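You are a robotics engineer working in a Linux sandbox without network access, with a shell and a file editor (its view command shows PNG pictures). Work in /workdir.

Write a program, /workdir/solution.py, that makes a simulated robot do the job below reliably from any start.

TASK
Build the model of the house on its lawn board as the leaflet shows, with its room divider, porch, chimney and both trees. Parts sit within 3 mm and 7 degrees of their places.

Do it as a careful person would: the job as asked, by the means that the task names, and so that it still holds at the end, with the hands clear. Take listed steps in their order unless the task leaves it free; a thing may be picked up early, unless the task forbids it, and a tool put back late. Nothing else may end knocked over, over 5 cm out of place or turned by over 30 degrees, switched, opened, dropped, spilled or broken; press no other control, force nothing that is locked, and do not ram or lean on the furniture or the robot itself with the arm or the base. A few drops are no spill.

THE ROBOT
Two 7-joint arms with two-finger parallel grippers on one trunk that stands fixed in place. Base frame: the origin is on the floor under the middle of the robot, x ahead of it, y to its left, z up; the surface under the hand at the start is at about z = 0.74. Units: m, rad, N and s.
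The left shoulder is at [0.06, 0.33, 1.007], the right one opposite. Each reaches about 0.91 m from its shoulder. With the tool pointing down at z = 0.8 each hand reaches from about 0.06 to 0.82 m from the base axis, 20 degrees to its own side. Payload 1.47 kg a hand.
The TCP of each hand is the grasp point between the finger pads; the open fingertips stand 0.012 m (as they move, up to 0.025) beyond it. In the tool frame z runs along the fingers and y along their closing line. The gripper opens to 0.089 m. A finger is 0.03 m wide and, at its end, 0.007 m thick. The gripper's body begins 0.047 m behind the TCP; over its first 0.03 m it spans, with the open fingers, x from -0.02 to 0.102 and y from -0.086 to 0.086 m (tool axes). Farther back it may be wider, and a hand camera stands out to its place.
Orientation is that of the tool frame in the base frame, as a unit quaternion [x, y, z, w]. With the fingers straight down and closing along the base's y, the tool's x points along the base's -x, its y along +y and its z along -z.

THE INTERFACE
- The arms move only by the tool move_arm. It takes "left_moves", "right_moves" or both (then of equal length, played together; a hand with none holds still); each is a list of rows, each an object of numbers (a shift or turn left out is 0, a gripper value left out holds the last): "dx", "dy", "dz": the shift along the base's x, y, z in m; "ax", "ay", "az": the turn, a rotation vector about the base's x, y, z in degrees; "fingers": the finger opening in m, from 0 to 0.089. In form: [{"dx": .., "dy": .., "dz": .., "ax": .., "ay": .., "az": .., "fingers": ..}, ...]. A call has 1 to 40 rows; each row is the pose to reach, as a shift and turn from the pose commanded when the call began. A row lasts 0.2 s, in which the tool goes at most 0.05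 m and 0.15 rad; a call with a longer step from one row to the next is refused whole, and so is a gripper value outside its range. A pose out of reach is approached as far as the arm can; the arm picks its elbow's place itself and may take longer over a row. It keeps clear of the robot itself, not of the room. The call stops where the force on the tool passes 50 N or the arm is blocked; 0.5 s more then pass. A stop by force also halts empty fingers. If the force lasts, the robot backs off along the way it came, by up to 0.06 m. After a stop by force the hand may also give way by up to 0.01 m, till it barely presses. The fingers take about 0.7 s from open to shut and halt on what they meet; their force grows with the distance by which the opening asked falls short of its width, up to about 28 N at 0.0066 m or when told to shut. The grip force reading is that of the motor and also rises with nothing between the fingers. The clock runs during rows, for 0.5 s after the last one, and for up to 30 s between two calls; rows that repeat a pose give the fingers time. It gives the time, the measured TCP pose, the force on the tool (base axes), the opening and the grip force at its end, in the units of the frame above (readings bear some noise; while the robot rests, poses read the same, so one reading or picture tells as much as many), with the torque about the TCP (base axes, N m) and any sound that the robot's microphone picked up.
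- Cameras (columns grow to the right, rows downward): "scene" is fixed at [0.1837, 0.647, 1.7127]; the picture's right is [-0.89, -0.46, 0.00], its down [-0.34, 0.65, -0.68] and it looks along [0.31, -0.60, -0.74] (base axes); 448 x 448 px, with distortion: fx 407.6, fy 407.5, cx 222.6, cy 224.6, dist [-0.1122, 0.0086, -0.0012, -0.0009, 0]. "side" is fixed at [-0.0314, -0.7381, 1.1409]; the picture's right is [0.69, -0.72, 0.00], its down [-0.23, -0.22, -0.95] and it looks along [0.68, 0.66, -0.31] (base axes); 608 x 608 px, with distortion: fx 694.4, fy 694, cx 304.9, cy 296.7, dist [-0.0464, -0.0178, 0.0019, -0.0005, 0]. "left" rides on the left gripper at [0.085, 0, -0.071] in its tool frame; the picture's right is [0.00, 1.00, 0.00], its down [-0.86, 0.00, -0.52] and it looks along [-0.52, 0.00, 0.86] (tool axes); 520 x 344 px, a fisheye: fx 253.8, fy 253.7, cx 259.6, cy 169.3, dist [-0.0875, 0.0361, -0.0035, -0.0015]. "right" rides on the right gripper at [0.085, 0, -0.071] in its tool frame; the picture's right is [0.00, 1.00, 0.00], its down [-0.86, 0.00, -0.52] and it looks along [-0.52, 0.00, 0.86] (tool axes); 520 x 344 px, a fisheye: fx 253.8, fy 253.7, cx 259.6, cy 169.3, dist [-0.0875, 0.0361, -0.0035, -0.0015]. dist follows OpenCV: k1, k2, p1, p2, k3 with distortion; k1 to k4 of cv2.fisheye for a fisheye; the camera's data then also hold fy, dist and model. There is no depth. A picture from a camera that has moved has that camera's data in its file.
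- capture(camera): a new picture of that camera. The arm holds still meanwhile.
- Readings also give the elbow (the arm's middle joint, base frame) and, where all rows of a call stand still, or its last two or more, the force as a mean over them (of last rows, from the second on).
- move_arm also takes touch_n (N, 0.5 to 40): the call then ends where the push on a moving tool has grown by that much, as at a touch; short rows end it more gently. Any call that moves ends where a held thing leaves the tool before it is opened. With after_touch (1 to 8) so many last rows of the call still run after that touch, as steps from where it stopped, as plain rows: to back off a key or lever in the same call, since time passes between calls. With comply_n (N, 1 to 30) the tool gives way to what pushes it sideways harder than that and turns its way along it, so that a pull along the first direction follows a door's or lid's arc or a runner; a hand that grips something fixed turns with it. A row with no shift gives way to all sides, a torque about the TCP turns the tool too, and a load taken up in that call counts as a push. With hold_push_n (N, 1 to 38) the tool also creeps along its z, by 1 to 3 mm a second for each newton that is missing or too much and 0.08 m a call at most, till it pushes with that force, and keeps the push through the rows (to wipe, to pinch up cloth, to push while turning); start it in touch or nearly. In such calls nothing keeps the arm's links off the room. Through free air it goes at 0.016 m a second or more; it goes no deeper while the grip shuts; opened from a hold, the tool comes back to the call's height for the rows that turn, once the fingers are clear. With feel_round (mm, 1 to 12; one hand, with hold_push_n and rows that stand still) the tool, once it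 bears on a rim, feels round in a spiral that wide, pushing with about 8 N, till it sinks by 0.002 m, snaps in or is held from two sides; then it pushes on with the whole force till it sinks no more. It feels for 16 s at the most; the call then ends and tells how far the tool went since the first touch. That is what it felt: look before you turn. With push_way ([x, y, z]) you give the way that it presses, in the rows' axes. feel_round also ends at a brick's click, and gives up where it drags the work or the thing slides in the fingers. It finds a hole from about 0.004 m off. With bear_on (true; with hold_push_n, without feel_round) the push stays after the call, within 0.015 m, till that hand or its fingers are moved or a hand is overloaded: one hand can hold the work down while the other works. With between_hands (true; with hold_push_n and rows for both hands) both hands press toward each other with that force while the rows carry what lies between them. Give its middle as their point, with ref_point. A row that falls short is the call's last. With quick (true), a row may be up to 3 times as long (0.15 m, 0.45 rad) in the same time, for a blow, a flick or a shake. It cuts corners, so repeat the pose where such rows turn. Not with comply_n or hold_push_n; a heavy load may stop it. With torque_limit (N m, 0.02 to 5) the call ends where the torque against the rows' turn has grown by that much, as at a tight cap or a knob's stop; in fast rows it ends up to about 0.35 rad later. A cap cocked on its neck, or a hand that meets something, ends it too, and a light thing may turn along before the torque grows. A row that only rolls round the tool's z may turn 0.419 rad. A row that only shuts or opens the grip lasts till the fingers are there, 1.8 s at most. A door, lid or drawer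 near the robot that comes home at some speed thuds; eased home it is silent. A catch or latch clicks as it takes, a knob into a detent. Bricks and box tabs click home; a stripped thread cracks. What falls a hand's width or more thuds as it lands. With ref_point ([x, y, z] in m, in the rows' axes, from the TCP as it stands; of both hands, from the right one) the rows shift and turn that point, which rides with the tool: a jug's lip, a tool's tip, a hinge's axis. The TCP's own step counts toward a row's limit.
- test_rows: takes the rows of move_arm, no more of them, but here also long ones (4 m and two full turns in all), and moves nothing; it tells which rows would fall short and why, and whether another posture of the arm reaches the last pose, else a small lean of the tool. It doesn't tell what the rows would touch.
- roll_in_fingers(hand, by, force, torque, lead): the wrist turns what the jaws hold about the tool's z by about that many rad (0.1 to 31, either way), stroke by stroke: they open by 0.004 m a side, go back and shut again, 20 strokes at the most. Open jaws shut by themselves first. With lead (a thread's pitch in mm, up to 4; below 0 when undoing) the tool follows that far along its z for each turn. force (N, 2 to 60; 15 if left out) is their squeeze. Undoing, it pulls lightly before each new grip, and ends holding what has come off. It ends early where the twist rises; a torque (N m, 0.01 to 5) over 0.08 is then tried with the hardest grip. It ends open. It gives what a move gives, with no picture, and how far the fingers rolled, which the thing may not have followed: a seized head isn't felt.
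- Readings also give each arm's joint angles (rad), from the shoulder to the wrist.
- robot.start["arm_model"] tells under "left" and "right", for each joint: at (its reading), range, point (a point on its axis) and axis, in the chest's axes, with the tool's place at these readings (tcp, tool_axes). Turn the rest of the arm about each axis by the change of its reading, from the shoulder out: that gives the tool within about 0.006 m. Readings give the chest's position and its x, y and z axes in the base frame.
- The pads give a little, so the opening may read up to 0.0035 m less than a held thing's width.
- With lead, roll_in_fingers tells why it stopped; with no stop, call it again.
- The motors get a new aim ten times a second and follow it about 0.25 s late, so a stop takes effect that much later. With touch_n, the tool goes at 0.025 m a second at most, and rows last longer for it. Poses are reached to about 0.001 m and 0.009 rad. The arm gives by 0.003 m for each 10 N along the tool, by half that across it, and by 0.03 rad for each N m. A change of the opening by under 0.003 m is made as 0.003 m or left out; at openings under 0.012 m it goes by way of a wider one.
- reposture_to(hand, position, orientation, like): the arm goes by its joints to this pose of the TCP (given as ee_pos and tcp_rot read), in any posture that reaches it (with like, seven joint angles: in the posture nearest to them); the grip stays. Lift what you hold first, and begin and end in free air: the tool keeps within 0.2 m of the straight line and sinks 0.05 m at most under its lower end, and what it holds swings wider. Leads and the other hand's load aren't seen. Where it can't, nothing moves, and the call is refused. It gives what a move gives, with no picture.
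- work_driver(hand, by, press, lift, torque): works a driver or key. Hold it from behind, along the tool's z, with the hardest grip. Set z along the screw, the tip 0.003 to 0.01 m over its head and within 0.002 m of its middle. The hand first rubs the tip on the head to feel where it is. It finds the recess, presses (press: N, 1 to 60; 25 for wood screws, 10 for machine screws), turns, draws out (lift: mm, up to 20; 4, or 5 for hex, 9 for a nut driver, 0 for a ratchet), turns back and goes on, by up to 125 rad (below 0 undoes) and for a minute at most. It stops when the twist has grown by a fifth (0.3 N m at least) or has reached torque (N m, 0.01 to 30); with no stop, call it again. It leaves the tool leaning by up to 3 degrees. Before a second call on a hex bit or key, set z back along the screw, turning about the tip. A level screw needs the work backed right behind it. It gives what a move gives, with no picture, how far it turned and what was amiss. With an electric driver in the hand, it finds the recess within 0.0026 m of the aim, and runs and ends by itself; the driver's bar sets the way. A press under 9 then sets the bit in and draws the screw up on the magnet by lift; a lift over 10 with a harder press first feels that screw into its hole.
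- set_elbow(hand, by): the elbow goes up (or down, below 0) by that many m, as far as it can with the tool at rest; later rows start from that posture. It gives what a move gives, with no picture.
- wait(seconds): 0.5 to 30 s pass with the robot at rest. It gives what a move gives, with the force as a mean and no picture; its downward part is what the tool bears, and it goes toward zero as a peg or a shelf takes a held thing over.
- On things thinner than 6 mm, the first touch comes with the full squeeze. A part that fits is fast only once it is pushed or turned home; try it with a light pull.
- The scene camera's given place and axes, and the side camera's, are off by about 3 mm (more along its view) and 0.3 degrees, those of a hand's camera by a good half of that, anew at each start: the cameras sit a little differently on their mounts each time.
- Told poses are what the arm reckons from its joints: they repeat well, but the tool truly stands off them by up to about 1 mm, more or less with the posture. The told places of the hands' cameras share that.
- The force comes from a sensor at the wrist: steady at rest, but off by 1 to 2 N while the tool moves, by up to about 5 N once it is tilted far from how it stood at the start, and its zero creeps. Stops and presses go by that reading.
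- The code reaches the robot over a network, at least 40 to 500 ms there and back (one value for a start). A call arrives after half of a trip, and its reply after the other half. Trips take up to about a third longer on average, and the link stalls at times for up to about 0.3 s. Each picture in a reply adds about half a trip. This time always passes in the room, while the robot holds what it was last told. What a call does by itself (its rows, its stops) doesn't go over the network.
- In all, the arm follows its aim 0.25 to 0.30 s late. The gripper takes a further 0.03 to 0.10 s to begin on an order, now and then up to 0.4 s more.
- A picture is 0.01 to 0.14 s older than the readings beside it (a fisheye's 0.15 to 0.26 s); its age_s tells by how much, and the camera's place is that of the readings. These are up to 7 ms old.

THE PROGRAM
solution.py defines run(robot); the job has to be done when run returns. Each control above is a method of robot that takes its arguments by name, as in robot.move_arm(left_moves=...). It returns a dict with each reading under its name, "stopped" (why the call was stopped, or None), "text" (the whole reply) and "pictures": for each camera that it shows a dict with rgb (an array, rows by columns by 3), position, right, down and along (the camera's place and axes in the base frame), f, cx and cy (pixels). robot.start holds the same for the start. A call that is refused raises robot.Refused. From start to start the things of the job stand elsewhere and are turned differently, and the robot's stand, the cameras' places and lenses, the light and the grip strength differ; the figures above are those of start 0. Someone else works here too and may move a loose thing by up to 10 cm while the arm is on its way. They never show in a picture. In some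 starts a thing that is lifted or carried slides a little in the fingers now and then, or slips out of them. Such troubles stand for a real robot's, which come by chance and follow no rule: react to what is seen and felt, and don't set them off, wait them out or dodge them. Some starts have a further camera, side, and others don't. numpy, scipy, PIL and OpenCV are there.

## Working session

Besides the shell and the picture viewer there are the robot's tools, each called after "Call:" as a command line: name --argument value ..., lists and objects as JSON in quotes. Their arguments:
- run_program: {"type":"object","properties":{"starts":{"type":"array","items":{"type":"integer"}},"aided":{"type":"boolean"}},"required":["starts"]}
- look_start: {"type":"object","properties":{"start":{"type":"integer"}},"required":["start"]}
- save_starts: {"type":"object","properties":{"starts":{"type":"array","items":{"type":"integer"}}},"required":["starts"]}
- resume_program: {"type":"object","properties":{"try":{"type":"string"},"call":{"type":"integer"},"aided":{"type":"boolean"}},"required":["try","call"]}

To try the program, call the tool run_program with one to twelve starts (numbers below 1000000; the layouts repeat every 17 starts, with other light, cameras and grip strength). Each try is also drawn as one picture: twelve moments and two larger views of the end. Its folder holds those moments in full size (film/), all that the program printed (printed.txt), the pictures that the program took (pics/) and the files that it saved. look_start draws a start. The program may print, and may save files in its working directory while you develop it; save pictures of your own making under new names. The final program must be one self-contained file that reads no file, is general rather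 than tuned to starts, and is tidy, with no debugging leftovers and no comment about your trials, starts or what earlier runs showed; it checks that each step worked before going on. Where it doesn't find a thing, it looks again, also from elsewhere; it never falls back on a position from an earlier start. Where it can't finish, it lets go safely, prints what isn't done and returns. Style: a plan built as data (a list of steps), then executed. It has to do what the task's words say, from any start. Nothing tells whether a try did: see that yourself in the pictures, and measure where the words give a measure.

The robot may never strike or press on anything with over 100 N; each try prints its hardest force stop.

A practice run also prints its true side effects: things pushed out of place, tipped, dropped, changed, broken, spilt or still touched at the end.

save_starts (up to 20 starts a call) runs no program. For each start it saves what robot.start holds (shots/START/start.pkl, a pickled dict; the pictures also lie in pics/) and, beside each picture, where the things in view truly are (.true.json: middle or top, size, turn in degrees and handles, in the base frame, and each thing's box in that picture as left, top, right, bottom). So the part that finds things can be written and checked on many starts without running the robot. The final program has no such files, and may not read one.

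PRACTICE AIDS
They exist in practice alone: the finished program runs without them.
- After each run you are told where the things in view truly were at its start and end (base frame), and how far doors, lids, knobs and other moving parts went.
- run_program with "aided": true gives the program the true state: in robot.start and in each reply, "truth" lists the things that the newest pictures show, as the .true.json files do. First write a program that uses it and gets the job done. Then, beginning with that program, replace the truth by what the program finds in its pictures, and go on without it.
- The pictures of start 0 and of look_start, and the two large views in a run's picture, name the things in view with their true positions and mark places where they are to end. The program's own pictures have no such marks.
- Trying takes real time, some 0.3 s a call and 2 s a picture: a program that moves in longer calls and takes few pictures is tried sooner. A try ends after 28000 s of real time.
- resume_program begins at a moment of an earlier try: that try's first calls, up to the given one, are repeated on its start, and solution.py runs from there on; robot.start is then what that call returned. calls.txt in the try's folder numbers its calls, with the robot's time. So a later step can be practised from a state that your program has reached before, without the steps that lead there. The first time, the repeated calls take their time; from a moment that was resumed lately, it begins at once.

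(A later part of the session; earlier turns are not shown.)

```bash
cd /workdir; sed -n 1,330p src/7_job.py
```

```text
# ---------------------------------------------------------------------------- the job

@dataclass
class Seat:
    """Where a part goes, and how it is brought there."""
    place: np.ndarray           # its pose on the board or stand
    gates: tuple = (12,)        # heights over that, in mm, at which the aim is checked
    aside: tuple = (0, 0)       # how far, in mm, it keeps from its neighbours on the way down


PLAN = [
    ("survey",),
    ("draw_near", "rack", 3.3),
    ("build", "divider", Seat(socket(-35, 25, 90))),
    ("build", "door", Seat(socket(0, -26))),
    ("build", "doorway wall", Seat(socket(0, -26), (72, 48, 12), (0, -2.5))),
    ("draw_near", "board", 3.5),
    ("build", "window wall", Seat(socket(0, 76), (72, 12), (0, 2.5))),
    ("build", "gable", Seat(socket(81, 25, 90), (79, 12), (2.5, 0))),
    ("build", "gable", Seat(socket(-81, 25, 90), (79, 12), (-2.5, 0))),
    ("push_back", "rack"),
    ("build", "column", Seat(socket(-28, -54))),
    ("build", "column", Seat(socket(28, -54))),
    ("inspect",),
    ("build", "canopy", Seat(socket(0, -54, 90, 48), (23, 11), (0, -2))),
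    ("build", "roof", Seat(socket(0, 25, 0, 55.5))),
    ("build", "chimney", Seat(socket(50, 53), (109, 12))),
    ("push_back", "board"),
    ("build", "maple", Seat(socket(122, -55))),
    ("build", "fir", Seat(socket(-122, -55))),
    ("inspect",),
    ("withdraw",),
]
SURVEY = [(0.42, 0.38, 30), (0.62, 0.36, 25), (0.62, 0.10, 0), (0.42, 0.10, 0)]     # x, outward, heading
SECOND_LOOK = [(0.60, 0.50, -40), (0.65, 0.30, -70), (0.62, 0.05, -150), (0.48, 0.15, -100)]
NUDGES = [(0, 0), (0, 0), (1, 0), (-1, 0), (0, 1), (0, -1), (2, 0), (-2, 0)]        # mm, while seeking a slot
ATTEMPTS = 12
LEEWAY = 0.025      # how far from its place the board or the rack may be left


class Job:
    """Carries out the steps of the plan."""

    def __init__(self, robot):
        self.hands = [Hand(robot, side) for side in HANDS]
        self.scene = Scene()
        self.planner = Planner(self.scene, self.hands)
        self.board = self.scene.stands["board"]
        self.seats = {}     # of the parts that are due so far, in their order
        self.pulls = {}     # where the board or the rack stood, and how it was drawn from there

    # ------------------------------------------------------------------ getting about

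    def other(self, hand):
        return self.hands[hand is self.hands[0]]

    def fly(self, hand, goal, joints=None):
        """Takes a hand up, and over to a pose at the flying height."""
        rise = self.planner.ascent(hand, hand.frame)[1:]
        if rise:
            hand.move(*rise, step=0.045)
        joints = hand.arm.posture(goal) if joints is None else joints
        try:
            hand.reposture(goal, joints)
        except Trouble:
            hand.shift(0.06 * unit(self.resting(hand)[:3, 3] - hand.frame[:3, 3]))
            hand.reposture(goal, joints)

    def resting(self, hand):
        return pose((*RESTING * [1, hand.outward], self.scene.table + FLYING_HEIGHT + 0.02),
                    about(Z, -70 * hand.outward) @ about(Y, -25) @ DOWN)

    def rest(self, hand):
        goal = self.resting(hand)
        if gap(hand.frame, goal)[0] > 0.01:
            self.fly(hand, goal)

    def watch(self, worker, tool):
        """Brings the other hand to where it sees the worker set a part down; gives the hands that can look."""
        watcher, room = self.other(worker), Envelope(WIDE_OPEN, 0.04, 0.04)
        body = gripper_shade(WIDE_OPEN).cloud
        cloud = np.vstack([self.scene.cloud(), apply(worker.frame, body), apply(tool, body)])
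        for goal, _ in self.planner.lookout(watcher, tool[:3, 3] + 0.03 * tool[:3, 2]):
            if not any(room.hits(each, cloud) for each in trace([watcher.frame, goal], 0.05)) \
                    and watcher.can_follow([goal]):
                watcher.move(goal, step=0.045, fingers=WIDE_OPEN)
                return [worker, watcher]
        return [worker]

    # ------------------------------------------------------------------ looking

    def look(self, hand, with_tint=False):
        view = hand.look()
        view.table, view.grippers = self.scene.table, [thing for each in self.hands for thing in each.outline()]
        view.balance(self.scene.known, (0.25, 0.1, 0.05) if with_tint else (0.06, 0.06), with_tint)
        return view

    def sweep(self, hand, stations, with_tint=False):
        """Pictures of one half of the table."""
        self.rest(self.other(hand))
        views = []
        for x, outward, heading in stations:
            tool = pose((x, outward * hand.outward, self.scene.table + FLYING_HEIGHT + 0.02),
                        about(Z, heading * hand.outward) @ DOWN)
            if not views:
                self.fly(hand, tool)
            hand.move(tool, step=0.045, **({} if self.scene.group(hand.tool)[1:] else {"fingers": WIDE_OPEN}))
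            views.append(self.look(hand, with_tint))
        return views

    def survey(self):
        views = []
        for hand in self.hands:
            views += self.sweep(hand, SURVEY, with_tint=True)
            hand.calibrate(views[-len(SURVEY):])
        for root in self.scene.loose * 2:
            if self.scene.locate(root, views) and root is self.board:
                self.scene.table = self.board.frame[2, 3] - BOARD_HEIGHT * MM
        self.find_all()
        self.scene.chart(views)

    def find(self, root):
        """Makes sure that it is known where a loose thing is."""
        views = []
        for stations in [SURVEY + SECOND_LOOK] if root.misses else [SURVEY, SECOND_LOOK]:
            if root.local is None:
                views += [view for hand in self.hands for view in self.sweep(hand, stations)]
                for other in self.scene.loose:
                    if other.local is not None:
                        self.scene.locate(other, views)
                self.scene.locate(root, views)
        if root.local is None:
            raise Trouble(f"the {root.name} is nowhere to be seen")

    def find_all(self):
        for root in self.scene.loose:
            self.find(root)

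    def remeasure(self, base, views):
        if base and not self.scene.locate(base, views):
            base.local = None
            raise Trouble(f"the {base.name} is not where it was")

    def sight(self, hands, part, base, **options):
        """Measures a part, held or standing, and the board or stand under it, in the same pictures."""
        views = [self.look(hand) for hand in hands]
        self.remeasure(base, views)
        self.scene.track(part, base, views, **options)

    def look_over(self):
        """Sees from both sides how the parts of the model stand that later ones don't cover."""
        parts, views = [part for part in self.seats if part.base is self.board], []
        for hand in self.hands if parts else ():
            self.rest(self.other(hand))
            for goal, joints in itertools.islice(self.planner.lookout(hand, self.board.middle), 1):
                self.fly(hand, goal, joints)
                views.append(self.look(hand))
        if views:
            self.remeasure(self.board, views)
            for part in [part for k, part in enumerate(parts) if not part.is_under(parts[k + 1:])]:
                self.scene.confirm(part, views, settled=True)

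    # ------------------------------------------------------------------ handling one part

    def take(self, part, plan):
        """Looks at a part from above and from close by, and pinches it."""
        hand, giver, root = plan.hand, self.other(plan.hand), part.base or part
        self.planner.tried.append((part, hand, plan.hold))
        if root is not giver.tool:
            self.rest(giver)
        self.fly(hand, plan.descent[0], plan.joints)
        for path in (None, plan.descent):
            if path:
                hand.move(*path, fingers=plan.pinch.opening)
            view = self.look(hand)
            self.scene.review(view)
            if root is giver.tool:
                self.scene.track(part, None, [self.look(giver), view])
            elif not self.scene.locate(root, [view]):
                root.doubt()
                raise Trouble("it is not where it was")
            if gap(part.frame @ plan.hold, plan.start @ plan.hold)[0] > 0.008 or part.error(plan.start)[1] > 8:
                raise Trouble("it has moved")
        if part.base in self.scene.stands.values():
            self.scene.track(part, root, [view])
        self.pinch(part, plan)
        if root is giver.tool:
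            giver.grip(giver.pinch.opening)
            giver.move(backed(giver.frame, 2 * STAND_OFF), step=0.015)
            self.rest(giver)

    def pinch(self, part, plan):
        """Goes in from the stand-off and shuts the fingers on a part."""
        hand, tool, handed = plan.hand, part.frame @ plan.hold, part.base is self.other(plan.hand).tool
        if not hand.can_follow([tool] if handed else [tool, *plan.route[::4], plan.route[-1], plan.goal @ plan.hold]):
            raise Trouble("the arm can't follow the path")
        hand.move(backed(tool, STAND_OFF - 0.01))
        hand.approach(tool)
        clearance = Envelope(plan.pinch.opening, 0).extent(tool, 2).min() - apply(part.frame, part.shape.hull)[:, 2].min()
        if part.base is None and clearance < 0.007 and plan.pinch.across < 30:
            hand.hover(clearance)
        if any(plan.pinch.snug):
            step = part.frame[:3, :3] @ plan.pinch.snug * MM
            hand.shift(step, step=1.5 * MM, touch=4)
            part.frame = shifted(part.frame, (hand.frame - tool)[:3, 3] - 0.6 * step)
        hand.grip(0)
        if hand.width < 0.002 and not handed:
            part.doubt()
        if not -0.004 < hand.width - plan.pinch.width < 0.002:
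            raise Trouble(f"the fingers closed on {hand.width / MM:.1f} mm")
        error = inverse(hand.frame) @ part.frame @ plan.hold
        hand.pinch, part.base = plan.pinch, hand.tool
        part.local = pose(error[:3, 3] * [1, 0, 1], turn(turn_vector(error[:3, :3]) * Y)) @ inverse(plan.hold)
        part.grasped = part.local

    def holds(self, hand, part):
        return part.base is hand.tool and hand.width > hand.pinch.width - 0.005

    def carry(self, hand, part, goal, route=None):
        """Lifts the held part and takes it over to above a pose."""
        route = route or self.planner.onward(hand, part, goal)
        if not route:
            raise Trouble("it can't be carried there")
        hand.shift(min(0.015, route[0][2, 3] - hand.frame[2, 3]) * Z, step=0.005)
        hand.move(*route, step=0.032)

    def steer(self, hand, part, goal):
        """Brings the held part to a pose near by, as exactly as the arm allows."""
        if np.linalg.norm((goal - part.frame)[:2, 3]) > 0.02:
            raise Trouble("it is no longer over its place")
        hand.move(goal @ inverse(part.local), step=0.01)
        for _ in range(3):
            error = goal[:3, 3] - part.frame[:3, 3]
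            if np.linalg.norm(error[:2]) < 0.35 * MM:
                break
            hand.shift(error)

    def insert(self, hand, part, base, place, seat):
        """Lowers the held part through its gates into its seat, and lets go of it there."""
        def goal(height, aside=(0, 0)):
            return shifted(base.frame @ place, base.frame[:3, :3] @ np.r_[aside, height] * MM)

        def height():
            return (part.frame[2, 3] - goal(0)[2, 3]) / MM

        def levels():
            return goal(0)[2, 3], goal(FOOT)[2, 3]

        hands = self.watch(hand, goal(0) @ inverse(part.local))
        self.sight(hands, part, base)
        for gate in [gate for gate in seat.gates if gate < height() + 20]:
            for nudge in NUDGES:
                self.steer(hand, part, goal(height(), np.add(seat.aside, nudge)))
                if hand.shift((gate - height()) * MM * Z, step=0.005, touch=5):
                    self.sight(hands, part, base, settled=True)
                    break
                self.sight(hands, part, base, levels=levels())
                hand.shift(0.008 * Z)
            else:
                raise Trouble("something is in its way")
        for nudge in NUDGES:
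            self.steer(hand, part, goal(seat.gates[-1], np.multiply(seat.aside, 0.1) + nudge))
            hand.shift(-(height() + 6) * MM * Z, step=1.5 * MM, touch=7)
            if 1.2 < height() < FOOT - 3:
                hand.shift(-(height() + 3) * MM * Z, step=1.5 * MM, touch=12)
            self.sight(hands, part, base, settled=True, levels=levels())
            if np.max(apply(part.frame - goal(0), part.shape.hull)[:, 2]) < 3.8 * MM:
                break
            hand.shift((seat.gates[-1] - height() + 2) * MM * Z, step=0.005)
            self.sight(hands, part, base)
        else:
            hand.shift((seat.gates[0] + 5 - height()) * MM * Z, step=0.005)
            raise Trouble("it does not go home")
        self.release(hand, part, base)
        part.local, views = place, [self.look(each) for each in hands]
        self.remeasure(base, views)
        self.scene.confirm(part, views)
        if not part.sits(base, place):
            raise Trouble("it did not stay in its place")

    def lay_down(self, hand, part, goal):
        """Sets the held part on the table."""
        self.sight(self.watch(hand, goal @ inverse(part.local)), part, None)
        hand.move(shifted(goal @ inverse(part.local), 0.012 * Z), step=0.02)
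        hand.shift(-0.015 * Z, step=1.5 * MM, touch=4)
        self.release(hand, part, None)
        if not self.scene.locate(part, [self.look(hand)]):
            part.lose()
            raise Trouble(f"the {part.name} did not stay where it was laid")

    def release(self, hand, part, base):
        part.attach(base)
        hand.grip(hand.pinch.opening)
        hand.move(backed(hand.frame, STAND_OFF), step=0.012)

    def free_hands(self):
        """Opens the hands after a mishap; what they still hold is set down on the table."""
        for hand in self.hands:
            for part in self.scene.group(hand.tool)[1:]:
                if not self.holds(hand, part):
                    part.lose()
            is_low = hand.frame[2, 3] < self.scene.table + FLYING_HEIGHT
            if is_low and hand.width < 0.085 and not self.scene.group(hand.tool)[1:]:
                hand.grip(min(hand.width + 0.012, WIDE_OPEN))
                hand.move(backed(hand.frame, 0.03), step=0.012)
        for hand in self.hands:
            for part in self.scene.group(hand.tool)[1:]:
                self.set_aside(hand, part)

    def set_aside(self, hand, part):
        """Lays the held part on a free spot, or else lowers it where it is until it rests."""
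        self.rest(self.other(hand))
        for goal, route in self.planner.restings(hand, part, self.free_spots(part)):
            self.carry(hand, part, goal, route)
            return self.lay_down(hand, part, goal)
        hand.shift((self.scene.table - hand.frame[2, 3]) * Z, step=0.005, touch=4)
        self.release(hand, part, None)
        part.lose()

    def persist(self, what, action, remedy=None):
        """Tries an action a few times; after each mishap it frees the hands and sees how things stand."""
        for count in range(ATTEMPTS):
            try:
                if count:
                    self.free_hands()
                    self.find_all()
                    self.look_over()
                self.find_all()
```

```bash
cd /workdir; sed -n 331,620p src/7_job.py
```

```text
                if count > 2 and remedy:
                    remedy()
                return action()
            except Trouble as trouble:
                print(f"{what}: {trouble}")
        raise Trouble(f"the {what} could not be done")

    # ------------------------------------------------------------------ making room

    def lane(self, name):
        """Poses that cover where the board or the rack is drawn, and where the fingers push it back."""
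        home, pull = self.pulls[name]
        end = pull + 0.03 * unit(pull) * (np.linalg.norm(pull) > LEEWAY)
        return [shifted(home, share * end) for share in (0, 0.5, 1)]

    def free_spots(self, part):
        lanes = [apply(frame, SHAPES[name].cloud) for name in self.pulls for frame in self.lane(name)]
        return self.planner.spots(part, lanes)

    def unblock(self, part, ways, fixed=()):
        """The first of some ways to move a part, or None; parts that hinder it are moved off, unless they are fixed."""
        near = [other for other in self.scene.strays
                if other not in (part, *fixed) and np.linalg.norm(other.middle - part.middle) < 0.15]
        near.sort(key=lambda other: np.linalg.norm(other.middle - part.middle))
        for count in range(len(near) + 1):
            for plan in ways(near[:count]):
                if count == 0:
                    return plan
                hindrance = near[count - 1]
                return self.park(hindrance, (part, *fixed)) and self.unblock(part, ways, (hindrance, *fixed))

    def park(self, part, fixed=()):
        """Moves a loose part out of the way, if it can: the maple, which stands badly, into the holder."""
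        holder = self.scene.stands["holder"]
        for place in TREE_SOCKETS if part.name == "maple" and holder.local is not None else ():
            for plan in self.planner.transfers(part, [part.frame], [holder.frame @ place]):
                self.bring(part, plan, holder, Seat(place))
                return True
        return self.lay_anew(part, fixed=fixed)

    def remove(self, part, fixed=()):
        """Insists on moving a loose part out of the way."""
        if not self.park(part, fixed):
            self.slide(part)
            raise Trouble(f"the {part.name} is still in the way")

    def lay_anew(self, part, onward=None, fixed=()):
        """Lays a loose part on a free spot, if it can; with onward, on one from which that finds a way."""
        plan = self.unblock(part, lambda others: self.planner.detours(part, self.free_spots(part), others, onward), fixed)
        if plan:
            self.take(part, plan)
            self.carry(plan.hand, part, plan.goal, plan.route)
            self.lay_down(plan.hand, part, plan.goal)
        return bool(plan)

    def slide(self, part):
        """Pushes or draws a part that can't be pinched where it lies to a better place, with the shut fingertips."""
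        for way, run_up, (hand, tool, arrival) in self.planner.slides(part):
            self.planner.tried.append((part, unit(way)))
            self.arrive(hand, arrival, part, 0)
            part.lose()
            if run_up:
                hand.approach(tool)
                hand.shift(way + run_up * unit(way), step=0.005, touch=4)
                hand.shift(-0.003 * unit(way))
            elif not hand.move(shifted(tool, -0.006 * Z), step=0.004, touch=3):
                hand.rub(way, 6)
            hand.move(backed(hand.frame, STAND_OFF))
            return
        part.doubt()

    def arrive(self, hand, arrival, root, opening):
        """Brings the empty hand to the stand-off of a stroke, and checks that the thing to be moved is still there."""
        _, joints, descent = arrival
        self.rest(self.other(hand))
        self.fly(hand, descent[0], joints)
        hand.move(*descent, fingers=opening)
        before = root.frame
        if not self.scene.locate(root, [self.look(hand)]):
            root.doubt()
        if root.local is None or root.error(before)[0] > 0.008:
            raise Trouble(f"the {root.name} is not where it was")

    def hand_over(self, part, plan, goal):
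        """Holds a part out to the other hand; gives the way for that to take it on."""
        giver = plan.hand
        self.take(part, plan)
        self.carry(giver, part, plan.goal, plan.route)
        self.sight([giver], part, None)
        for meeting in self.planner.meetings(part, giver):
            meeting = min(meeting @ part.symmetries(), key=lambda each: gap(each, part.frame)[1])
            tool = meeting @ inverse(part.local)
            onward = self.planner.takeover(part, giver, plan.pinch, meeting, inverse(part.local), [goal], margin=0.002)
            if onward and gap(tool, giver.frame)[1] < 70 and giver.can_follow([tool]):
                giver.move(tool, step=0.02)
                return onward
        raise Trouble("the other hand can't take it over")

    def choose(self, part, goal):
        """A way to take a part to a pose, after laying it anew or holding it out to the other hand if need be."""
        for kind in (self.planner.transfers, self.planner.handovers):
            def ways(starts, ignoring):
                return kind(part, starts, [goal], ignoring)

            plan = self.unblock(part, lambda ignoring: ways([part.frame], ignoring))
            if not plan and part.base is None and self.lay_anew(part, ways):
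                plan = next(ways([part.frame], ()), None)
                if not plan:
                    raise Trouble("it did not come to lie as planned")
            if plan:
                return plan if kind == self.planner.transfers else self.hand_over(part, plan, goal)
        if part.base is None:
            self.slide(part)
        raise Trouble("there was no way to take it from where it lay")

    def bring(self, part, plan, base, seat):
        """Takes a part to a seat; if it won't go in, it is put back where it came from."""
        hand, source, origin = plan.hand, part.base, part.local
        place = min(seat.place @ part.symmetries(), key=lambda each: gap(base.frame @ each, plan.goal)[1])
        self.take(part, plan)
        for route in (plan.route, None):
            try:
                self.find(base)
                self.carry(hand, part, base.frame @ place, route)
                return self.insert(hand, part, base, place, seat)
            except Trouble as trouble:
                if not self.holds(hand, part):
                    raise
                print(f"{part.name}: {trouble}")
        if source in self.scene.stands.values() and source is not base:
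            self.find(source)
            self.carry(hand, part, source.frame @ origin)
            self.insert(hand, part, source, origin, Seat(origin))
        raise Trouble("it had to be put down")

    # ------------------------------------------------------------------ the steps

    def build(self, name, seat):
        """Adds a part to the model."""
        def remedy():
            if self.planner.effort(part, self.board.frame @ seat.place) > 2:
                self.draw_near("board", 2)

        part = next(part for part in self.scene.parts if part.name == name and part not in self.seats)
        self.seats[part] = seat
        self.planner.tried.clear()
        self.persist(name, self.complete, remedy)

    def complete(self):
        """Brings each part that is due and isn't in its seat there, after clearing the board of stray ones."""
        for part, seat in [(part, seat) for part, seat in self.seats.items() if not part.sits(self.board, seat.place)]:
            for other in self.scene.strays:
                spot = apply(inverse(self.board.frame), other.middle)
                if other is not part and np.all(np.abs(spot[:2]) < (0.15, 0.1)):
                    self.remove(other, [part])
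            self.find_all()
            self.bring(part, self.choose(part, self.board.frame @ seat.place), self.board, seat)

    def needed_pull(self, stand, effort):
        """How far the board or the rack must come for the arms to work on all of it within some effort."""
        if stand is self.board:
            parts = {part.name: part for part in self.scene.parts if part.base is not stand}
            poses = [(parts[name], shifted(stand.frame @ seat.place, seat.gates[0] * MM * Z))
                     for _, name, seat in (step for step in PLAN if step[0] == "build") if name in parts]
        else:
            poses = [(part, shifted(part.frame, 0.06 * Z)) for part in self.scene.group(stand)[1:]]
        for pull in np.arange(0, 0.2, 0.02)[:, None] * -stand.frame[:3, 1] * [1, 1, 0]:
            limit = 0.8 * effort if pull.any() else effort
            if all(self.planner.effort(part, shifted(frame, pull)) < limit for part, frame in poses):
                break
        return pull

    def draw_near(self, name, effort):
        """Draws the board or the rack closer by a wall that stands in it, if it is too far away."""
        stand = self.scene.stands[name]
        walls = [part for part in self.scene.group(stand) if part.name in dict(STOCK["rack"])]

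        def attempt():
            pull = self.needed_pull(stand, effort)
            if not pull.any() or not walls:
                return
            wall = min(walls, key=lambda part: part.middle[0])
            home = self.pulls[name][0] if name in self.pulls else stand.frame
            self.pulls[name] = home, stand.frame[:3, 3] - home[:3, 3] + pull
            for part in reversed(self.scene.strays):
                if part.base is None and any(touches(stand.shape, frame, apply(part.frame, part.shape.cloud), 0.012)
                                             for frame in self.lane(name)):
                    self.remove(part)
            self.drag(stand, wall, pull)
            if self.needed_pull(stand, effort).any():
                raise Trouble("it is still too far away")

        if not any(part.name == "roof" for part in self.scene.group(self.board)):
            self.planner.tried.clear()
            self.persist(f"pull on the {name}", attempt)

    def drag(self, stand, wall, way):
        """Moves a board or rack by one of its walls, and leaves that wall upright."""
        plan, place = self.choose(wall, shifted(wall.frame, way)), upright(wall.local)
        self.take(wall, plan)
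        hand, before = plan.hand, plan.hand.frame
        try:
            hand.shift(way + 0.004 * unit(way), step=0.005, touch=20)
            stand.frame = shifted(stand.frame, (hand.frame - before)[:3, 3] * [1, 1, 0] - 0.003 * unit(way))
            if self.scene.locate(stand, [self.look(hand)]):
                hand.move(stand.frame @ place @ inverse(wall.local), step=0.005, touch=10)
        finally:
            self.release(hand, wall, stand)
            wall.local = place
        self.sight([hand], wall, stand)

    def push_back(self, name):
        """Pushes the board or the rack back to where it was drawn from."""
        stand, (home, _) = self.scene.stands[name], self.pulls.get(name, (None, None))

        def missing():
            self.find(stand)
            return (home - stand.frame)[:3, 3] @ stand.frame[:3, 1]

        def attempt():
            if missing() > LEEWAY:
                self.shove(stand, missing())
            if missing() > LEEWAY:
                raise Trouble("it is not back yet")

        if home is not None:
            self.persist(f"push on the {name}", attempt)
            del self.pulls[name]

    def shove(self, stand, distance):
        """Pushes a board or rack away, with the open fingertips against its near side."""
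        self.find(stand)
        axes, way = stand.frame[:3, :3], stand.frame[:3, 1]
        point = apply(stand.frame, (stand.shape.hull[:, 1].min() - 0.035) * Y) * [1, 1, 0] + (self.scene.table + 0.004) * Z
        group = self.scene.group(stand)
        cloud = np.vstack([self.scene.cloud(without=group),
                           *(apply(part.frame, part.shape.cloud) + distance * way for part in group[1:])])
        stroke = self.planner.stroke(point, (distance + 0.02) * way, axes, WIDE_OPEN, (180, 0), cloud)
        if not stroke:
            raise Trouble("there is no room for the fingers")
        hand, tool, arrival = stroke
        self.arrive(hand, arrival, stand, WIDE_OPEN)
        hand.approach(tool)
        hand.shift((distance + 0.019) * way, step=0.005, touch=20)
        stand.frame = shifted(stand.frame, max((hand.frame[:3, 3] - tool[:3, 3]) @ way - 0.019, 0) * way)
        hand.move(shifted(hand.frame, -0.02 * way), shifted(hand.frame, 0.08 * Z - 0.02 * way), step=0.02)
        if not self.scene.locate(stand, [self.look(hand)]):
            stand.local = None

    def inspect(self):
        """Looks the model over, and sets again whatever has left its place."""
        def attempt():
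            self.look_over()
            self.find_all()
            self.complete()

        self.persist("check of the model", attempt)

    def withdraw(self):
        """Lets go of everything, and takes both hands away from the table."""
        for _ in range(3):
            with suppress(Trouble):
                self.free_hands()
                for hand in self.hands:
                    self.rest(hand)
                return


def run(robot):
    job, left = Job(robot), list(PLAN)
    try:
        while left:
            action, *arguments = left[0]
            getattr(job, action)(*arguments)
            left.pop(0)
        print("The house is built.")
    except Exception as trouble:
        print(f"Stopped: {trouble}.")
        print("Not done:", ", ".join(" ".join(step[:2]) for step in left if step[0] != "withdraw"))
        job.withdraw()
```

```bash
cd /workdir/dev; cat patch.py; cat mk.py; cat build.py; cat /tmp/fn.log
```

```text
# ---- development aids: log, record, checkpoints
import pickle, time, os, base64, traceback
np.set_printoptions(precision=1, suppress=True, linewidth=250)
DEV = dict(calls=0, t=0.0, truth=[], log=None, job=None, hook=None)
TRUE = {'board': 'lawn board', 'divider': 'room divider', 'gable': 'gable wall', 'door': 'model door', 'column': 'porch column', 'fir': 'model fir', 'maple': 'model maple', 'chimney': 'model chimney', 'canopy': 'porch canopy', 'roof': 'model roof', 'holder': 'small parts holder', 'rack': 'wall holder'}
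def log(*a):
    DEV['log'].write('%4d %5.0f ' % (DEV['calls'], DEV['t']) + ' '.join(map(str, a)) + '\n'); DEV['log'].flush()
_print = print
def print(*a):
    log('PRINT', *a); text = ' '.join(map(str, a)).split('; the commanded')[0][:110]
    if text not in DEV.setdefault('said', []): DEV['said'].append(text); _print('[%d]' % DEV['calls'], text)
def vec(a, b):
    return np.r_[(b[:3, 3] - a[:3, 3]) / MM, np.degrees(turn_vector(b[:3, :3] @ a[:3, :3].T))]
def truth(thing):
    c = [t for t in DEV['truth'] if t['name'] == TRUE.get(thing.name, thing.name)]
    if not c or (thing.base or thing).local is None: return ''
    t = min(c, key=lambda t: np.linalg.norm(t['centre'] - thing.middle))
    return 'true%s t%s' % ((thing.middle - t['centre']) / MM, t['tilt'])
class Recorder:
    def __init__(s, robot):
        s.r, s.start, s.Refused = robot, robot.start, robot.Refused
        s.f = None if vars(robot).get('fake') else open('rec.pkl', 'wb')
        s.save('start', {}, robot.start)
    def save(s, name, k, rep):
        if s.f:
            rep = dict(rep); rep['pictures'] = {c: {a: b for a, b in p.items() if a != 'rgb'} for c, p in (rep.get('pictures') or {}).items()}
            pickle.dump((name, k, rep), s.f); s.f.flush()
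    def __getattr__(s, name):
        def call(**k):
            DEV['calls'] += 1
            if DEV['t'] - DEV.setdefault('t1', DEV['t']) > globals().get('CAP', 1500): raise SystemExit('dev time cap')
            if time.time() - DEV['t0'] > globals().get('REAL', 3300): raise SystemExit('dev real time cap')
            try: rep = getattr(s.r, name)(**k)
            except s.Refused as e:
                s.save(name, k, {'refused': str(e)}); log('REFUSED', name, e); raise
            s.save(name, k, rep); DEV['t'] = rep.get('time_s', DEV['t']); DEV['last'] = rep
            if name == 'capture': DEV['truth'] = rep.get('truth', [])
            extra = [l for l in rep['text'].split('\n') if l and not l.startswith(('time_s', 'left_', 'right_', 'chest', 'truth')) and 'joints allow' not in l]
            if name != 'capture' and extra and extra != ['every row is in reach']: log('   text', name, ' / '.join(extra)[:260])
            return rep
        return call
def wrap(cls, name):
    def deco(f):
        old = getattr(cls, name); setattr(cls, name, lambda *a, **k: f(old, *a, **k))
    return deco
@wrap(Hand, 'move')
def _(old, h, *c, **k):
    a = h.frame
    try: return old(h, *c, **k)
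    finally:
        r = DEV['last']
        log('  move', h.side[0], 'by', vec(a, c[-1])[:3], 'err', vec(c[-1], h.frame), 'F', r.get(h.side + '_wrist_force'), 'w%.1f' % (h.width / MM), k.get('touch', ''))
@wrap(Hand, 'grip')
def _(old, h, o):
    old(h, o); log('  grip', h.side[0], o, 'w%.1f' % (h.width / MM), 'F', DEV['last'][h.side + '_wrist_force'])
@wrap(Hand, 'reposture')
def _(old, h, g, q):
    old(h, g, q); log('  repo', h.side[0], g[:3, 3] / MM, 'err', vec(g, h.frame), 'like', q, 'got', np.array(DEV['last'][h.side + '_joint angles']))
@wrap(Hand, 'calibrate')
def _(old, h, v):
    old(h, v); log('calib', h.side, vec(np.eye(4), h.correction), h.grey)
@wrap(Job, 'look')
def _(old, j, h, *a, **k):
    v = old(j, h, *a, **k); v.truth, v.call, v.side, v.hands = DEV['truth'], DEV['calls'], h.side, [(e.frame, e.width) for e in j.hands]; return v
_fit = fit
def fit(freedoms, views, things, **k):
    before = [f.members[0].frame for f in freedoms]
    counts = _fit(freedoms, views, things, **k)
    out = []
    if DEV.get('quiet'): return counts
    for f, b in zip(freedoms, before):
        m = f.members[0]
        if isinstance(m, Thing):
            out.append('%s %s %s c%.2f %s' % (m.name, vec(b, m.frame), sum(counts[t] for t in f.members), colour_match(f.members, views, things)[0], truth(m)))
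        else: out.append('cam %s' % vec(b, m.frame))
    if things and not (len(freedoms) == 1 and freedoms[0].members[0].base): log('  fit', [v.call for v in views], ' | '.join(out))
    if DEV['hook']: DEV['hook'](freedoms, views, things, counts)
    return counts
@wrap(Scene, 'locate')
def _(old, s, root, views, *a):
    ev = s.everything; t = time.time(); before = root.local; DEV['quiet'] = True; DEV['weighs'] = []
    rec = dict(part=ev.index(root), table=s.table, bounds=s.bounds, things=[(t.local, ev.index(t.base) if t.base in ev else None) if t.base is None or t.base in ev else (None, None) for t in ev],
               views=[dict(call=v.call, side=v.side, frame=v.frame, grey=v.grey, focal=v.focal, centre=v.centre, distortion=v.distortion, hands=v.hands, truth=v.truth) for v in views])
    try: r = old(s, root, views, *a)
    finally: DEV['quiet'] = False
    rec['old'] = root.local if r else None
    with open(DEV.get('casedir', '') + 'finds.pkl', 'ab') as f: pickle.dump(rec, f)
    keep, DEV['truth'] = DEV['truth'], [t for v in views for t in v.truth]
    log(' locate', root.name, '%d views' % len(views), r, *((root.middle / MM, 'tilt %.0f' % slant(root.frame[:3, 2], Z), truth(root), 'NEW' if before is None else vec(before, root.frame)) if r else ()), DEV['weighs'], '%.1fs' % (time.time() - t))
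    DEV['truth'] = keep; return r
@wrap(Scene, 'weigh')
def _(old, s, root, views):
    r = old(s, root, views); DEV.get('weighs', []).append('%d/%.2f' % r); return r
@wrap(Job, 'take')
def _(old, j, part, plan):
    h = plan.hand; a, b = plan.start @ plan.hold, plan.goal @ plan.hold
    log('TAKE', part.name, h.side, 'tilt %.0f/%.0f stretch %.2f/%.2f' % (slant(a[:3, 2], -Z), slant(b[:3, 2], -Z), h.arm.stretch(a), h.arm.stretch(b)), 'hold', plan.hold[:3, 3] / MM, 'to', plan.goal[:3, 3] / MM)
    DEV['grasp'] = (None,)
    return old(j, part, plan)
@wrap(Job, 'sight')
def _(old, j, hands, part, base, *a, **k):
    r = old(j, hands, part, base, *a, **k)
    if base: rel = inverse(base.frame) @ part.frame; log(' sight', part.name, 'on', base.name, rel[:3, 3] / MM, 'lean', np.degrees(rel[:2, 2]), 'yaw %.1f' % np.degrees(np.arctan2(rel[1, 0], rel[0, 0])), truth(part))
    return r
@wrap(Scene, 'track')
def _(old, s, part, base, views, *a, **k):
    ev = s.everything; held = part.base.name == 'tool'
    if held and DEV.get('grasp', (None,))[0] is not part: DEV['grasp'] = (part, part.local)
    if not held: DEV['grasp'] = (None,)
    rec = dict(part=ev.index(part), base=ev.index(base) if base else None, table=s.table, tool=part.base.frame if held else None, grasp=part.grasped, truth=DEV['truth'], settled=k.get('settled', bool(a and a[0])), levels=k.get('levels', ()),
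               things=[(t.local, ev.index(t.base) if t.base in ev else None) for t in ev],
               views=[dict(call=v.call, side=v.side, frame=v.frame, grey=v.grey, focal=v.focal, centre=v.centre, distortion=v.distortion, hands=v.hands) for v in views])
    with open(DEV.get('sightfile', 'sights.pkl'), 'ab') as f: pickle.dump(rec, f)
    r = DEV['share'] = old(s, part, base, views, *a, **k)
    c = [t for t in DEV['truth'] if t['name'] == TRUE.get(part.name, part.name)]
    if held and c:
        t = min(c, key=lambda t: np.linalg.norm(t['centre'] - part.middle)); g = DEV['grasp'][1]
        log('  inhand', part.name, 'true', (apply(inverse(part.base.frame), np.array(t['centre'])) - apply(g, part.shape.middle)) / MM,
            'est', (apply(part.local, part.shape.middle) - apply(g, part.shape.middle)) / MM, vec(g, part.local)[3:], 'tilt', t['tilt'], '%.0f' % slant((part.base.frame @ g)[:3, 2], Z))
    return r
def state(j):
    ev = j.scene.everything
    return dict(things=[(t.local, ev.index(t.base) if t.base in ev else None) for t in ev], table=j.scene.table, area=j.scene.area, bounds=j.scene.bounds, pulls=j.pulls,
                built=[(ev.index(p), s.__dict__) for p, s in j.seats.items()], hands=[(h.mount, h.correction, h.grey) for h in j.hands])
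def restore(j, st):
    ev = j.scene.everything
    for t, (l, b) in zip(ev, st['things']): t.local, t.base = l, None if b is None else ev[b]
    j.scene.table, j.scene.area, j.pulls = st['table'], st['area'], st['pulls']
    j.scene.bounds = st.get('bounds', j.scene.bounds)
    j.seats = {ev[i]: Seat(**s) for i, s in st['built']}
    for h, v in zip(j.hands, st['hands']): h.mount, h.correction, h.grey = v
DEPTH = [0]
for _name in {step[0] for step in PLAN}:
    @wrap(Job, _name)
    def _(old, j, *a, _name=_name):
        if not DEPTH[0]:
            DEV['job'] = j; k = DEV['step'] = DEV.get('step', -1) + 1
            if DEV.get('resume'): restore(j, DEV.pop('resume'))
            log('STEP', k, _name, *a[:1], j.scene.area.ravel() / MM if k == 1 else '', 'real %.0f cpu %.0f' % (time.time() - DEV['t0'], time.process_time()))
            if k and DEV.get('save'): pickle.dump(dict(state=state(j), step=k, call=DEV['calls'], start=DEV['start']), open('step%d.pkl' % k, 'wb'))
        DEPTH[0] += 1
        try: return old(j, *a)
        finally: DEPTH[0] -= 1
DROPPED = set()
@wrap(Job, 'carry')
def _(old, j, hand, part, goal, route=None):
    if 'DROP' in globals() and route and part not in DROPPED and (part.name.split()[0] in DROP[1] or DROP[1] == 'all'):
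        DROPPED.add(part); rng = DEV.setdefault('rng', np.random.default_rng(int(abs(DEV['seed']) * 1e6)))
        if rng.random() < DROP[0]:
            old(j, hand, part, goal, route[:max(1, int(len(route) * rng.uniform(0.15, 0.9)))])
            hand.read(hand.robot.move_arm(**hand.rows([shifted(hand.frame, k * 0.004 * unit(route[-1][:3, 3] - route[0][:3, 3])) for k in range(1, 7)], fingers=min(hand.pinch.width + 0.005, WIDE_OPEN))))
            hand.shift(0.03 * Z); hand.grip(0)
            raise Trouble('FORCED DROP')
    return old(j, hand, part, goal, route)
@wrap(Job, 'build')
def _(old, j, name, seat):
    try: old(j, name, seat)
    except Trouble as e:
        if 'DROP' not in globals(): raise
        raise SystemExit('GAVE UP %s' % e)
_run = run
def run(robot):
    DEV['log'] = open(vars(robot).get('logfile', 'log.txt'), 'w'); DEV['t0'] = time.time(); DEV['save'] = not vars(robot).get('fake')
    r = Recorder(robot); DEV['seed'] = sum(r.start['left_ee_pos']) + np.mean(r.start['pictures']['left']['rgb'])
    if 'RESUME' in globals():
        ck = pickle.loads(base64.b64decode(RESUME)); DEV['resume'], DEV['step'], DEV['calls'] = ck['state'], ck['step'] - 1, ck['call']
        del PLAN[:ck['step']]
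        now = r.wait(seconds=0.5); r.start = {**ck['start'], **{k: v for k, v in now.items() if k != 'pictures'}}
    DEV['start'] = {'arm_model': r.start['arm_model'], 'pictures': {h: {**r.start['pictures'][h], 'rgb': np.zeros((2, 2, 3))} for h in HANDS}}
    if 'LAST' in globals(): del PLAN[LAST + 1 - (DEV.get('step', -1) + 1):]
    try: _run(r)
    except SystemExit as e: print(e)
    except Exception:
        log(traceback.format_exc()); print('CRASH', traceback.format_exc().strip().split('\n')[-1])
    log('END real %.0f cpu %.0f' % (time.time() - DEV['t0'], time.process_time()))
@wrap(Job, 'choose')
def _(old, j, part, goal):
    if part.base is None:
        c = [t for t in DEV['truth'] if t['name'] == TRUE.get(part.name, part.name)]
        pickle.dump(dict(state=state(j), part=j.scene.everything.index(part), goal=goal, start=DEV['start'], truth=c), open(DEV.get('casedir', '') + 'case%d.pkl' % DEV['calls'], 'wb'))
    return old(j, part, goal)
@wrap(Job, 'withdraw')
def _(old, j):
    import sys
    if sys.exc_info()[1] is not None and not isinstance(sys.exc_info()[1], Trouble): log(traceback.format_exc()); print('CRASH', traceback.format_exc().strip().split('\n')[-3][:100])
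    return old(j)
@wrap(Scene, 'confirm')
def _(old, s, part, views, *a, **k):
    base, f = part.base, part.frame; see = see_through(part, views, s.known); size = colour_match([part], views, s.known)[1]
    keep, DEV['truth'] = DEV['truth'], [t for v in views for t in v.truth]
    old(s, part, views, *a, **k)
    log(' confirm', part.name, 'size %.0f see %.2f share %.2f' % (size, see, DEV.get('share', 0)), 'LOST' if part.local is None else vec(f, part.frame), truth(part)); DEV['truth'] = keep
@wrap(Job, 'slide')
def _(old, j, part):
    log('SLIDE', part.name); return old(j, part)
@wrap(Hand, 'rub')
def _(old, h, way, force):
    a = h.frame; old(h, way, force); log('  rub', way / MM, vec(a, h.frame)[:3])
@wrap(Job, 'hand_over')
def _(old, j, part, *a):
    log('HANDOVER', part.name); return old(j, part, *a)
@wrap(Job, 'set_aside')
def _(old, j, hand, part):
    log('SET ASIDE', part.name); return old(j, hand, part)
@wrap(Planner, 'route')
def _(old, *a):
    if 't0' in DEV and time.time() - DEV['t0'] > globals().get('REAL', 3300): raise SystemExit('dev real time cap')
    return old(*a)
@wrap(Job, 'find')
def _(old, j, root):
    try: return old(j, root)
    except Trouble as e:
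        if 'DROP' in globals() and 'nowhere' in str(e): raise SystemExit(str(e))
        raise
@wrap(Hand, 'hover')
def _(old, h, height):
    a = h.frame; old(h, height); log('  hover', '%.1f' % (height / MM), vec(a, h.frame)[:3])
# mk.py [last=N] [resume=run/stepK.pkl] : solution.py with the development aids
import build,sys,base64,pickle
o=dict(a.split('=') for a in sys.argv[1:]);s=build.source(9,['/workdir/dev/patch.py']+([o['extra']] if 'extra' in o else []))
if 'last' in o: s+='\nLAST=%s\n'%o['last']
if 'drop' in o: s+='\nDROP=(%s,%r)\nCAP=3000\n'%tuple(o['drop'].split(':'))
if 'resume' in o:
    b=open(o['resume'],'rb').read();s+='\nRESUME=%r\n'%base64.b64encode(b);print('call',pickle.loads(b)['call'])
open('/workdir/solution.py','w').write(s)
import glob,sys,os
def source(upto=9,extra=()):
    return ''.join(open(f).read() for f in sorted(glob.glob(os.environ.get('SRC','/workdir/src')+'/[0-9]_*.py')) if int(f.split('/')[-1][0])<=upto)+''.join('\n\n'+open(f).read() for f in extra)
def load(upto=9):
    import types
    m=types.ModuleType('sol');sys.modules['sol']=m
    open('/tmp/sol_%d.py'%upto,'w').write(source(upto))
    exec(compile(source(upto),'/tmp/sol_%d.py'%upto,'exec'),m.__dict__);return m
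if __name__=='__main__':
    open('/workdir/solution.py','w').write(source(9,sys.argv[1:]))
ok   14.0_0352_column_search 4 old [391.   1.] new [3. 0.] tilt 90
ok   14.0_0363_column_search 4 old [444.   4.] new [2. 0.] tilt 90
BAD  14.10_0639_column_search 4 old [488.  91.] new [356.  90.] tilt 0
BAD  14.10_0743_canopy_search 4 old [28. 40.] new [36. 41.] tilt 49
BAD  14.10_0769_roof_search 4 old [15. 50.] new [30. 48.] tilt 180
```

```bash
cd /workdir/dev; cat pl.py hb.py hr.py sg.py; ls ../runs
```

```text
# planner-only dry run on saved cases: python3 pl.py k/n pattern | cases...
import sys,time,numpy as np,traceback
from case import load,listing,S,desc
def dry(a,verbose=False):
    job,part,goal,c=load(a);out=[];sc=job.scene
    sc.bounds=c['state'].get('bounds',np.array([sc.area[0]-[.05,.2],sc.area[1]+[.1,.2]]))
    def take(p,plan): job.plan=plan;job.planner.tried.append((p,plan.hand,plan.hold))
    def lay(hand,p,g): out.append('LAY %s %s tilt%.0f'%(p.name,desc(job.plan),S.slant(g[:3,2],S.Z)));p.base=None;p.frame=g
    def bring(p,plan,base,seat): out.append('BRING %s %s'%(p.name,desc(plan)));p.base=base;p.frame=plan.goal
    def slide(p):
        for way,run,st in job.planner.slides(p):
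            out.append('%s %s z%.0f'%('PUSH' if run else 'RUB',(way*1e3).round()[:2],(st[1][2,3]-.025-sc.table)*1e3));p.frame=sc.dropped(p,S.shifted(p.frame,way-.004*S.unit(way)));return
        out.append('NOSLIDE');raise StopIteration
    def hand_over(p,plan,g):
        out.append('HAND '+desc(plan));return job.planner.takeover(p,plan.hand,plan.pinch,plan.goal,plan.hold,[g])
    job.take,job.lay_down,job.bring,job.slide,job.hand_over,job.carry=take,lay,bring,slide,hand_over,lambda *a:None
    t=time.time()
    for k in range(3):
        try:
            job.bring(part,job.choose(part,goal),job.board,None);break
        except S.Trouble as e:
            if 'no way' not in str(e): out.append('T:%s'%e)
        except StopIteration: break
    return part,out,time.time()-t
if __name__=='__main__':
    if '/' in sys.argv[1]:
        k,n=map(int,sys.argv[1].split('/'));cases=listing(sys.argv[2:])[k::n]
    else: cases=sys.argv[1:]
    for a in cases:
        try:
            part,out,t=dry(a)
            if len(out)>1 or t>3 or not out[0].startswith('BRING') or '/' not in sys.argv[1]: print(a,part.name,'%.0fs'%t,' | '.join(out),flush=True)
        except Exception: print(a,traceback.format_exc(),flush=True)
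# hb.py k/n out every run-patterns : held-part tracks, as recorded and with a wrong belief
import sys,glob,pickle,time,numpy as np,sg,fx
from finds import S
k,n=map(int,sys.argv[1].split('/'));rows=[];every=int(sys.argv[3])
runs=['%d.%s'%(int(d.split('/')[-1][:3]),d.split('start')[1]) for p in sys.argv[4:] for d in sorted(glob.glob('/workdir/runs/'+p))]
def rel(r,sc,part):
    e,b=sg.error(r,part),sg.error(r,sc.stands['board'])
    return None if e is None or b is None else np.r_[e[:3]-b[:3],e[3]-e[4]]
for run in runs[k::n]:
    try: recs=sg.sights(run)
    except Exception: continue
    for i,r in enumerate(recs):
        if r['tool'] is None or r['base']!=0 or len(r['views'])<2: continue
        call=r['views'][-1]['call']
        if (i+call//7)%(every*(1 if fx.NAMES[r['part']] in('door',) else 3)): continue
        row=dict(run=run,call=call,name=fx.NAMES[r['part']])
        for mode in (0,1):
            sc,part,base,views=sg.load(run,r);rng=np.random.default_rng(call)
            if mode:
                a=rng.uniform(0,2*np.pi);axes=r['tool'][:3,:3];down=S.unit(-axes[2]*[1,0,1])
                way=-down*rng.uniform(3,8) if rng.random()<0.5 else np.array([np.cos(a),0,np.sin(a)])*rng.uniform(2,6)
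                wrong=S.shifted(S.turned(np.eye(4),S.about(S.Y,rng.uniform(-3,3)),0.012*S.Z),way*1e-3)
                part.grasped=part.local=wrong@part.local
            e0=rel(r,sc,part);t=time.time();sc.track(part,base,views);row['t']=time.time()-t
            row[mode]=(e0,rel(r,sc,part))
        if row[0][0] is not None: rows.append(row)
pickle.dump(rows,open(sys.argv[2],'wb'))
import pickle,sys,numpy as np
for tag in sys.argv[1:]:
    R=[r for f in __import__('glob').glob('/tmp/%s[01].pkl'%tag) for r in pickle.load(open(f,'rb'))]
    print('==',tag,len(R),'t %.2f'%np.mean([r['t'] for r in R]))
    for name in sorted({r['name'] for r in R})+[None]:
        G=[r for r in R if name in(None,r['name'])];out=[]
        for m in (0,1):
            E=np.array([r[m][1] for r in G]);xy,z=np.linalg.norm(E[:,:2],axis=1),np.abs(E[:,2])
            out.append('xy %.1f >2.5:%2d  z %.1f >3.5:%2d  tilt>2.5:%2d'%(xy.mean(),(xy>2.5).sum(),z.mean(),(z>3.5).sum(),(np.abs(E[:,3])>2.5).sum()))
        print('%-13s n%3d '%(name,len(G)),'  |  '.join(out))
# sg.py run:call ... : re-runs recorded tracks (sights.pkl); picture in view/a.png
import sys,pickle,cv2,numpy as np,fx,replay,functools
from finds import S,mont,TRUE
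@functools.lru_cache(4)
def sights(run):
    f=open(replay.rundir(run)+'/sights.pkl','rb');out=[]
    while True:
        try: out.append(pickle.load(f))
        except Exception: return out
def load(run,r):
    pics=fx.index(run)[0];sc=S.Scene();ev=sc.everything;sc.table=r['table'];part=ev[r['part']]
    for t,(l,b) in zip(ev,r['things']): t.local,t.base=l,None if b is None else ev[b]
    if r['tool'] is not None: part.base=S.Thing('tool',None,r['tool']);part.grasped=r['grasp']
    views=[]
    for d in r['views']:
        v=S.View.__new__(S.View);v.__dict__.update(d);v.image=cv2.imread(pics[d['call']])[...,::-1].astype(np.float32);v._maps=None;v.table=sc.table
        v.grippers=[t for f,w in d['hands'] for t in (S.Thing('fingers',S.finger_shape(round(w,3)),f),S.Thing('body',S.gripper_shade(round(w,3)),f))];views.append(v)
    return sc,part,None if r['base'] is None else ev[r['base']],views
def error(r,part):
    c=[t for t in r['truth'] if t['name']==TRUE.get(part.name,part.name)]
    if not c: return None
    t=min(c,key=lambda t:np.linalg.norm(t['centre']-part.middle));return np.r_[(part.middle-t['centre'])*1e3,S.slant(part.frame[:3,2],S.Z),t['tilt']].round(1)
if __name__=='__main__':
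    ims=[]
    for a in sys.argv[1:]:
        run,call,*name=a.split(':')
        for r in sights(run):
            if r['views'][-1]['call']==int(call) and (not name or fx.NAMES[r['part']].startswith(name[0])):
                sc,part,base,views=load(run,r);e0=error(r,part);s=sc.track(part,base,views,settled=r.get('settled',bool(name)),levels=r.get('levels',()));print(a,part.name,'%.2f'%s,e0,error(r,part))
                ims+=[replay.draw(S,v,[part],sc.known,part,300,pad=22) for v in views]
    mont(ims,'/workdir/view/a.png',4)
002_start0
003_start0
004_start0
005_start0
006_start0
006_start1
006_start2
006_start3
006_start4
006_start5
007_start0
008_start8
009_start8
010_start2
010_start8
011_start0
011_start10
011_start11
011_start2
011_start6
011_start8
012_start1
012_start10
012_start11
012_start12
012_start14
012_start2
012_start3
012_start4
012_start5
012_start6
012_start7
012_start9
013_start1
013_start11
013_start13
013_start14
013_start15
013_start16
013_start2
013_start26
013_start4
013_start5
013_start6
013_start7
014_start0
014_start10
014_start12
014_start13
014_start14
014_start16
014_start2
014_start3
014_start5
014_start7
014_start8
014_start9
015_start0
016_start0
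017_start0
018_start0
018_start12
018_start2
018_start3
018_start5
018_start7
018_start8
018_start9
019_start102
019_start103
019_start104
019_start105
019_start106
019_start107
019_start108
019_start109
019_start110
019_start111
019_start112
019_start113
```

```bash
cd /workdir/dev; export OMP_NUM_THREADS=1 OPENBLAS_NUM_THREADS=1; time timeout 400 python3 pl.py 0/3 '019*' 2>&1 | tail -30
```

```text
19.102:216 gable 5s HAND l w80 t2/45 s0.90/0.57 hold[  0.  13. -11.] | BRING gable r w8 t45/0 s0.61/0.89 hold[  0.   0. 109.]
19.102:372 gable 3s HAND l w80 t0/45 s0.86/0.57 hold[  0.  13. -10.] | BRING gable r w8 t46/10 s0.50/0.91 hold[-30.   0.  93.]
19.102:873 canopy 4s BRING canopy l w80 t44/20 s0.62/0.71 hold[-16.  -0.  17.]
19.102:886 canopy 42s LAY canopy l w10 t42/40 s0.89/0.42 hold[-21.  37.   5.] tilt90 | BRING canopy l w80 t40/50 s0.44/0.61 hold[-10.   0.  14.]
19.104:441 column 20s LAY column r w10 t3/0 s0.78/0.68 hold[-20.  12.  -1.] tilt90 | BRING column r w10 t50/40 s0.68/0.80 hold[-21.  12.  54.]
19.105:142 door 4s LAY door r w8 t0/0 s0.68/0.63 hold[-19.   0.  41.] tilt90 | BRING door r w8 t40/50 s0.88/0.73 hold[-21.  -0.  59.]
19.107:298 gable 8s RUB [ 0. 20.] z10 | RUB [ 0. 20.] z10 | RUB [-14.  14.] z15
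19.107:368 gable 11s NOSLIDE
19.107:428 gable 11s NOSLIDE
19.108:452 column 4s LAY column l w10 t3/0 s0.55/0.86 hold[-19.  11.  54.] tilt90 | BRING column r w10 t40/50 s0.38/0.79 hold[-22.  13.  49.]
19.108:509 column 2s LAY column r w64 t9/0 s0.46/0.56 hold[-17.  12.  32.] tilt90 | BRING column r w10 t40/50 s0.38/0.79 hold[-26.   0.  49.]
19.108:522 column 5s BRING column r w10 t51/40 s0.45/0.78 hold[-12. -21.  38.]
19.110:321 gable 15s PUSH [ -2. -20.] z21 | HAND l w80 t0/45 s0.73/0.56 hold[ -0.  13. -11.] | BRING gable r w8 t45/0 s0.60/0.86 hold[  0.   0. 109.]
19.111:171 doorway wall 6s LAY doorway wall l w75 t0/90 s0.72/0.43 hold[50. 16. 37.] tilt90 | BRING doorway wall l w8 t50/40 s0.49/0.86 hold[ 9.  0. 75.]
19.111:478 gable 6s HAND l w80 t0/45 s0.92/0.66 hold[  0. -13. -11.] | BRING gable r w8 t46/10 s0.59/0.91 hold[30.  0. 93.]
19.111:774 roof 3s HAND r w4.7 t19/78 s0.85/0.57 hold[ 2. 67.  7.] | BRING roof l w9.6 t48/20 s0.87/0.95 hold[-33.  -0.  80.]
19.111:1057 maple 7s LAY maple r w38 t7/0 s0.78/0.81 hold[-12.  -3.  49.] tilt70 | BRING maple r w38 t30/40 s0.82/0.79 hold[-8. -2. 55.]
19.112:325 column 1s LAY column r w10 t6/0 s0.83/0.65 hold[-22.   6.  56.] tilt90 | BRING column r w10 t40/50 s0.50/0.74 hold[-25.   7.  49.]
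19.112:354 column 6s RUB [-113. -113.] z15 | PUSH [-80.  -0.] z2 | LAY column r w10 t6/0 s0.86/0.75 hold[-22.   6.  56.] tilt90 | BRING column r w10 t40/50 s0.67/0.74 hold[-25.   7.  49.]
19.113:90 door 3s LAY door l w8 t0/0 s0.66/0.41 hold[-19.   0.  41.] tilt90 | BRING door l w8 t50/40 s0.38/0.88 hold[-18.   0.  62.]
19.113:131 door 2s LAY door l w8 t0/0 s0.37/0.38 hold[-19.   0.  41.] tilt90 | BRING door l w8 t50/40 s0.41/0.88 hold[-18.   0.  62.]
19.113:145 door 2s LAY door l w8 t0/0 s0.37/0.38 hold[-19.   0.  41.] tilt90 | BRING door l w8 t50/40 s0.41/0.88 hold[-18.   0.  62.]
real	2m54.942s
user	2m49.588s
sys	0m0.777s
```

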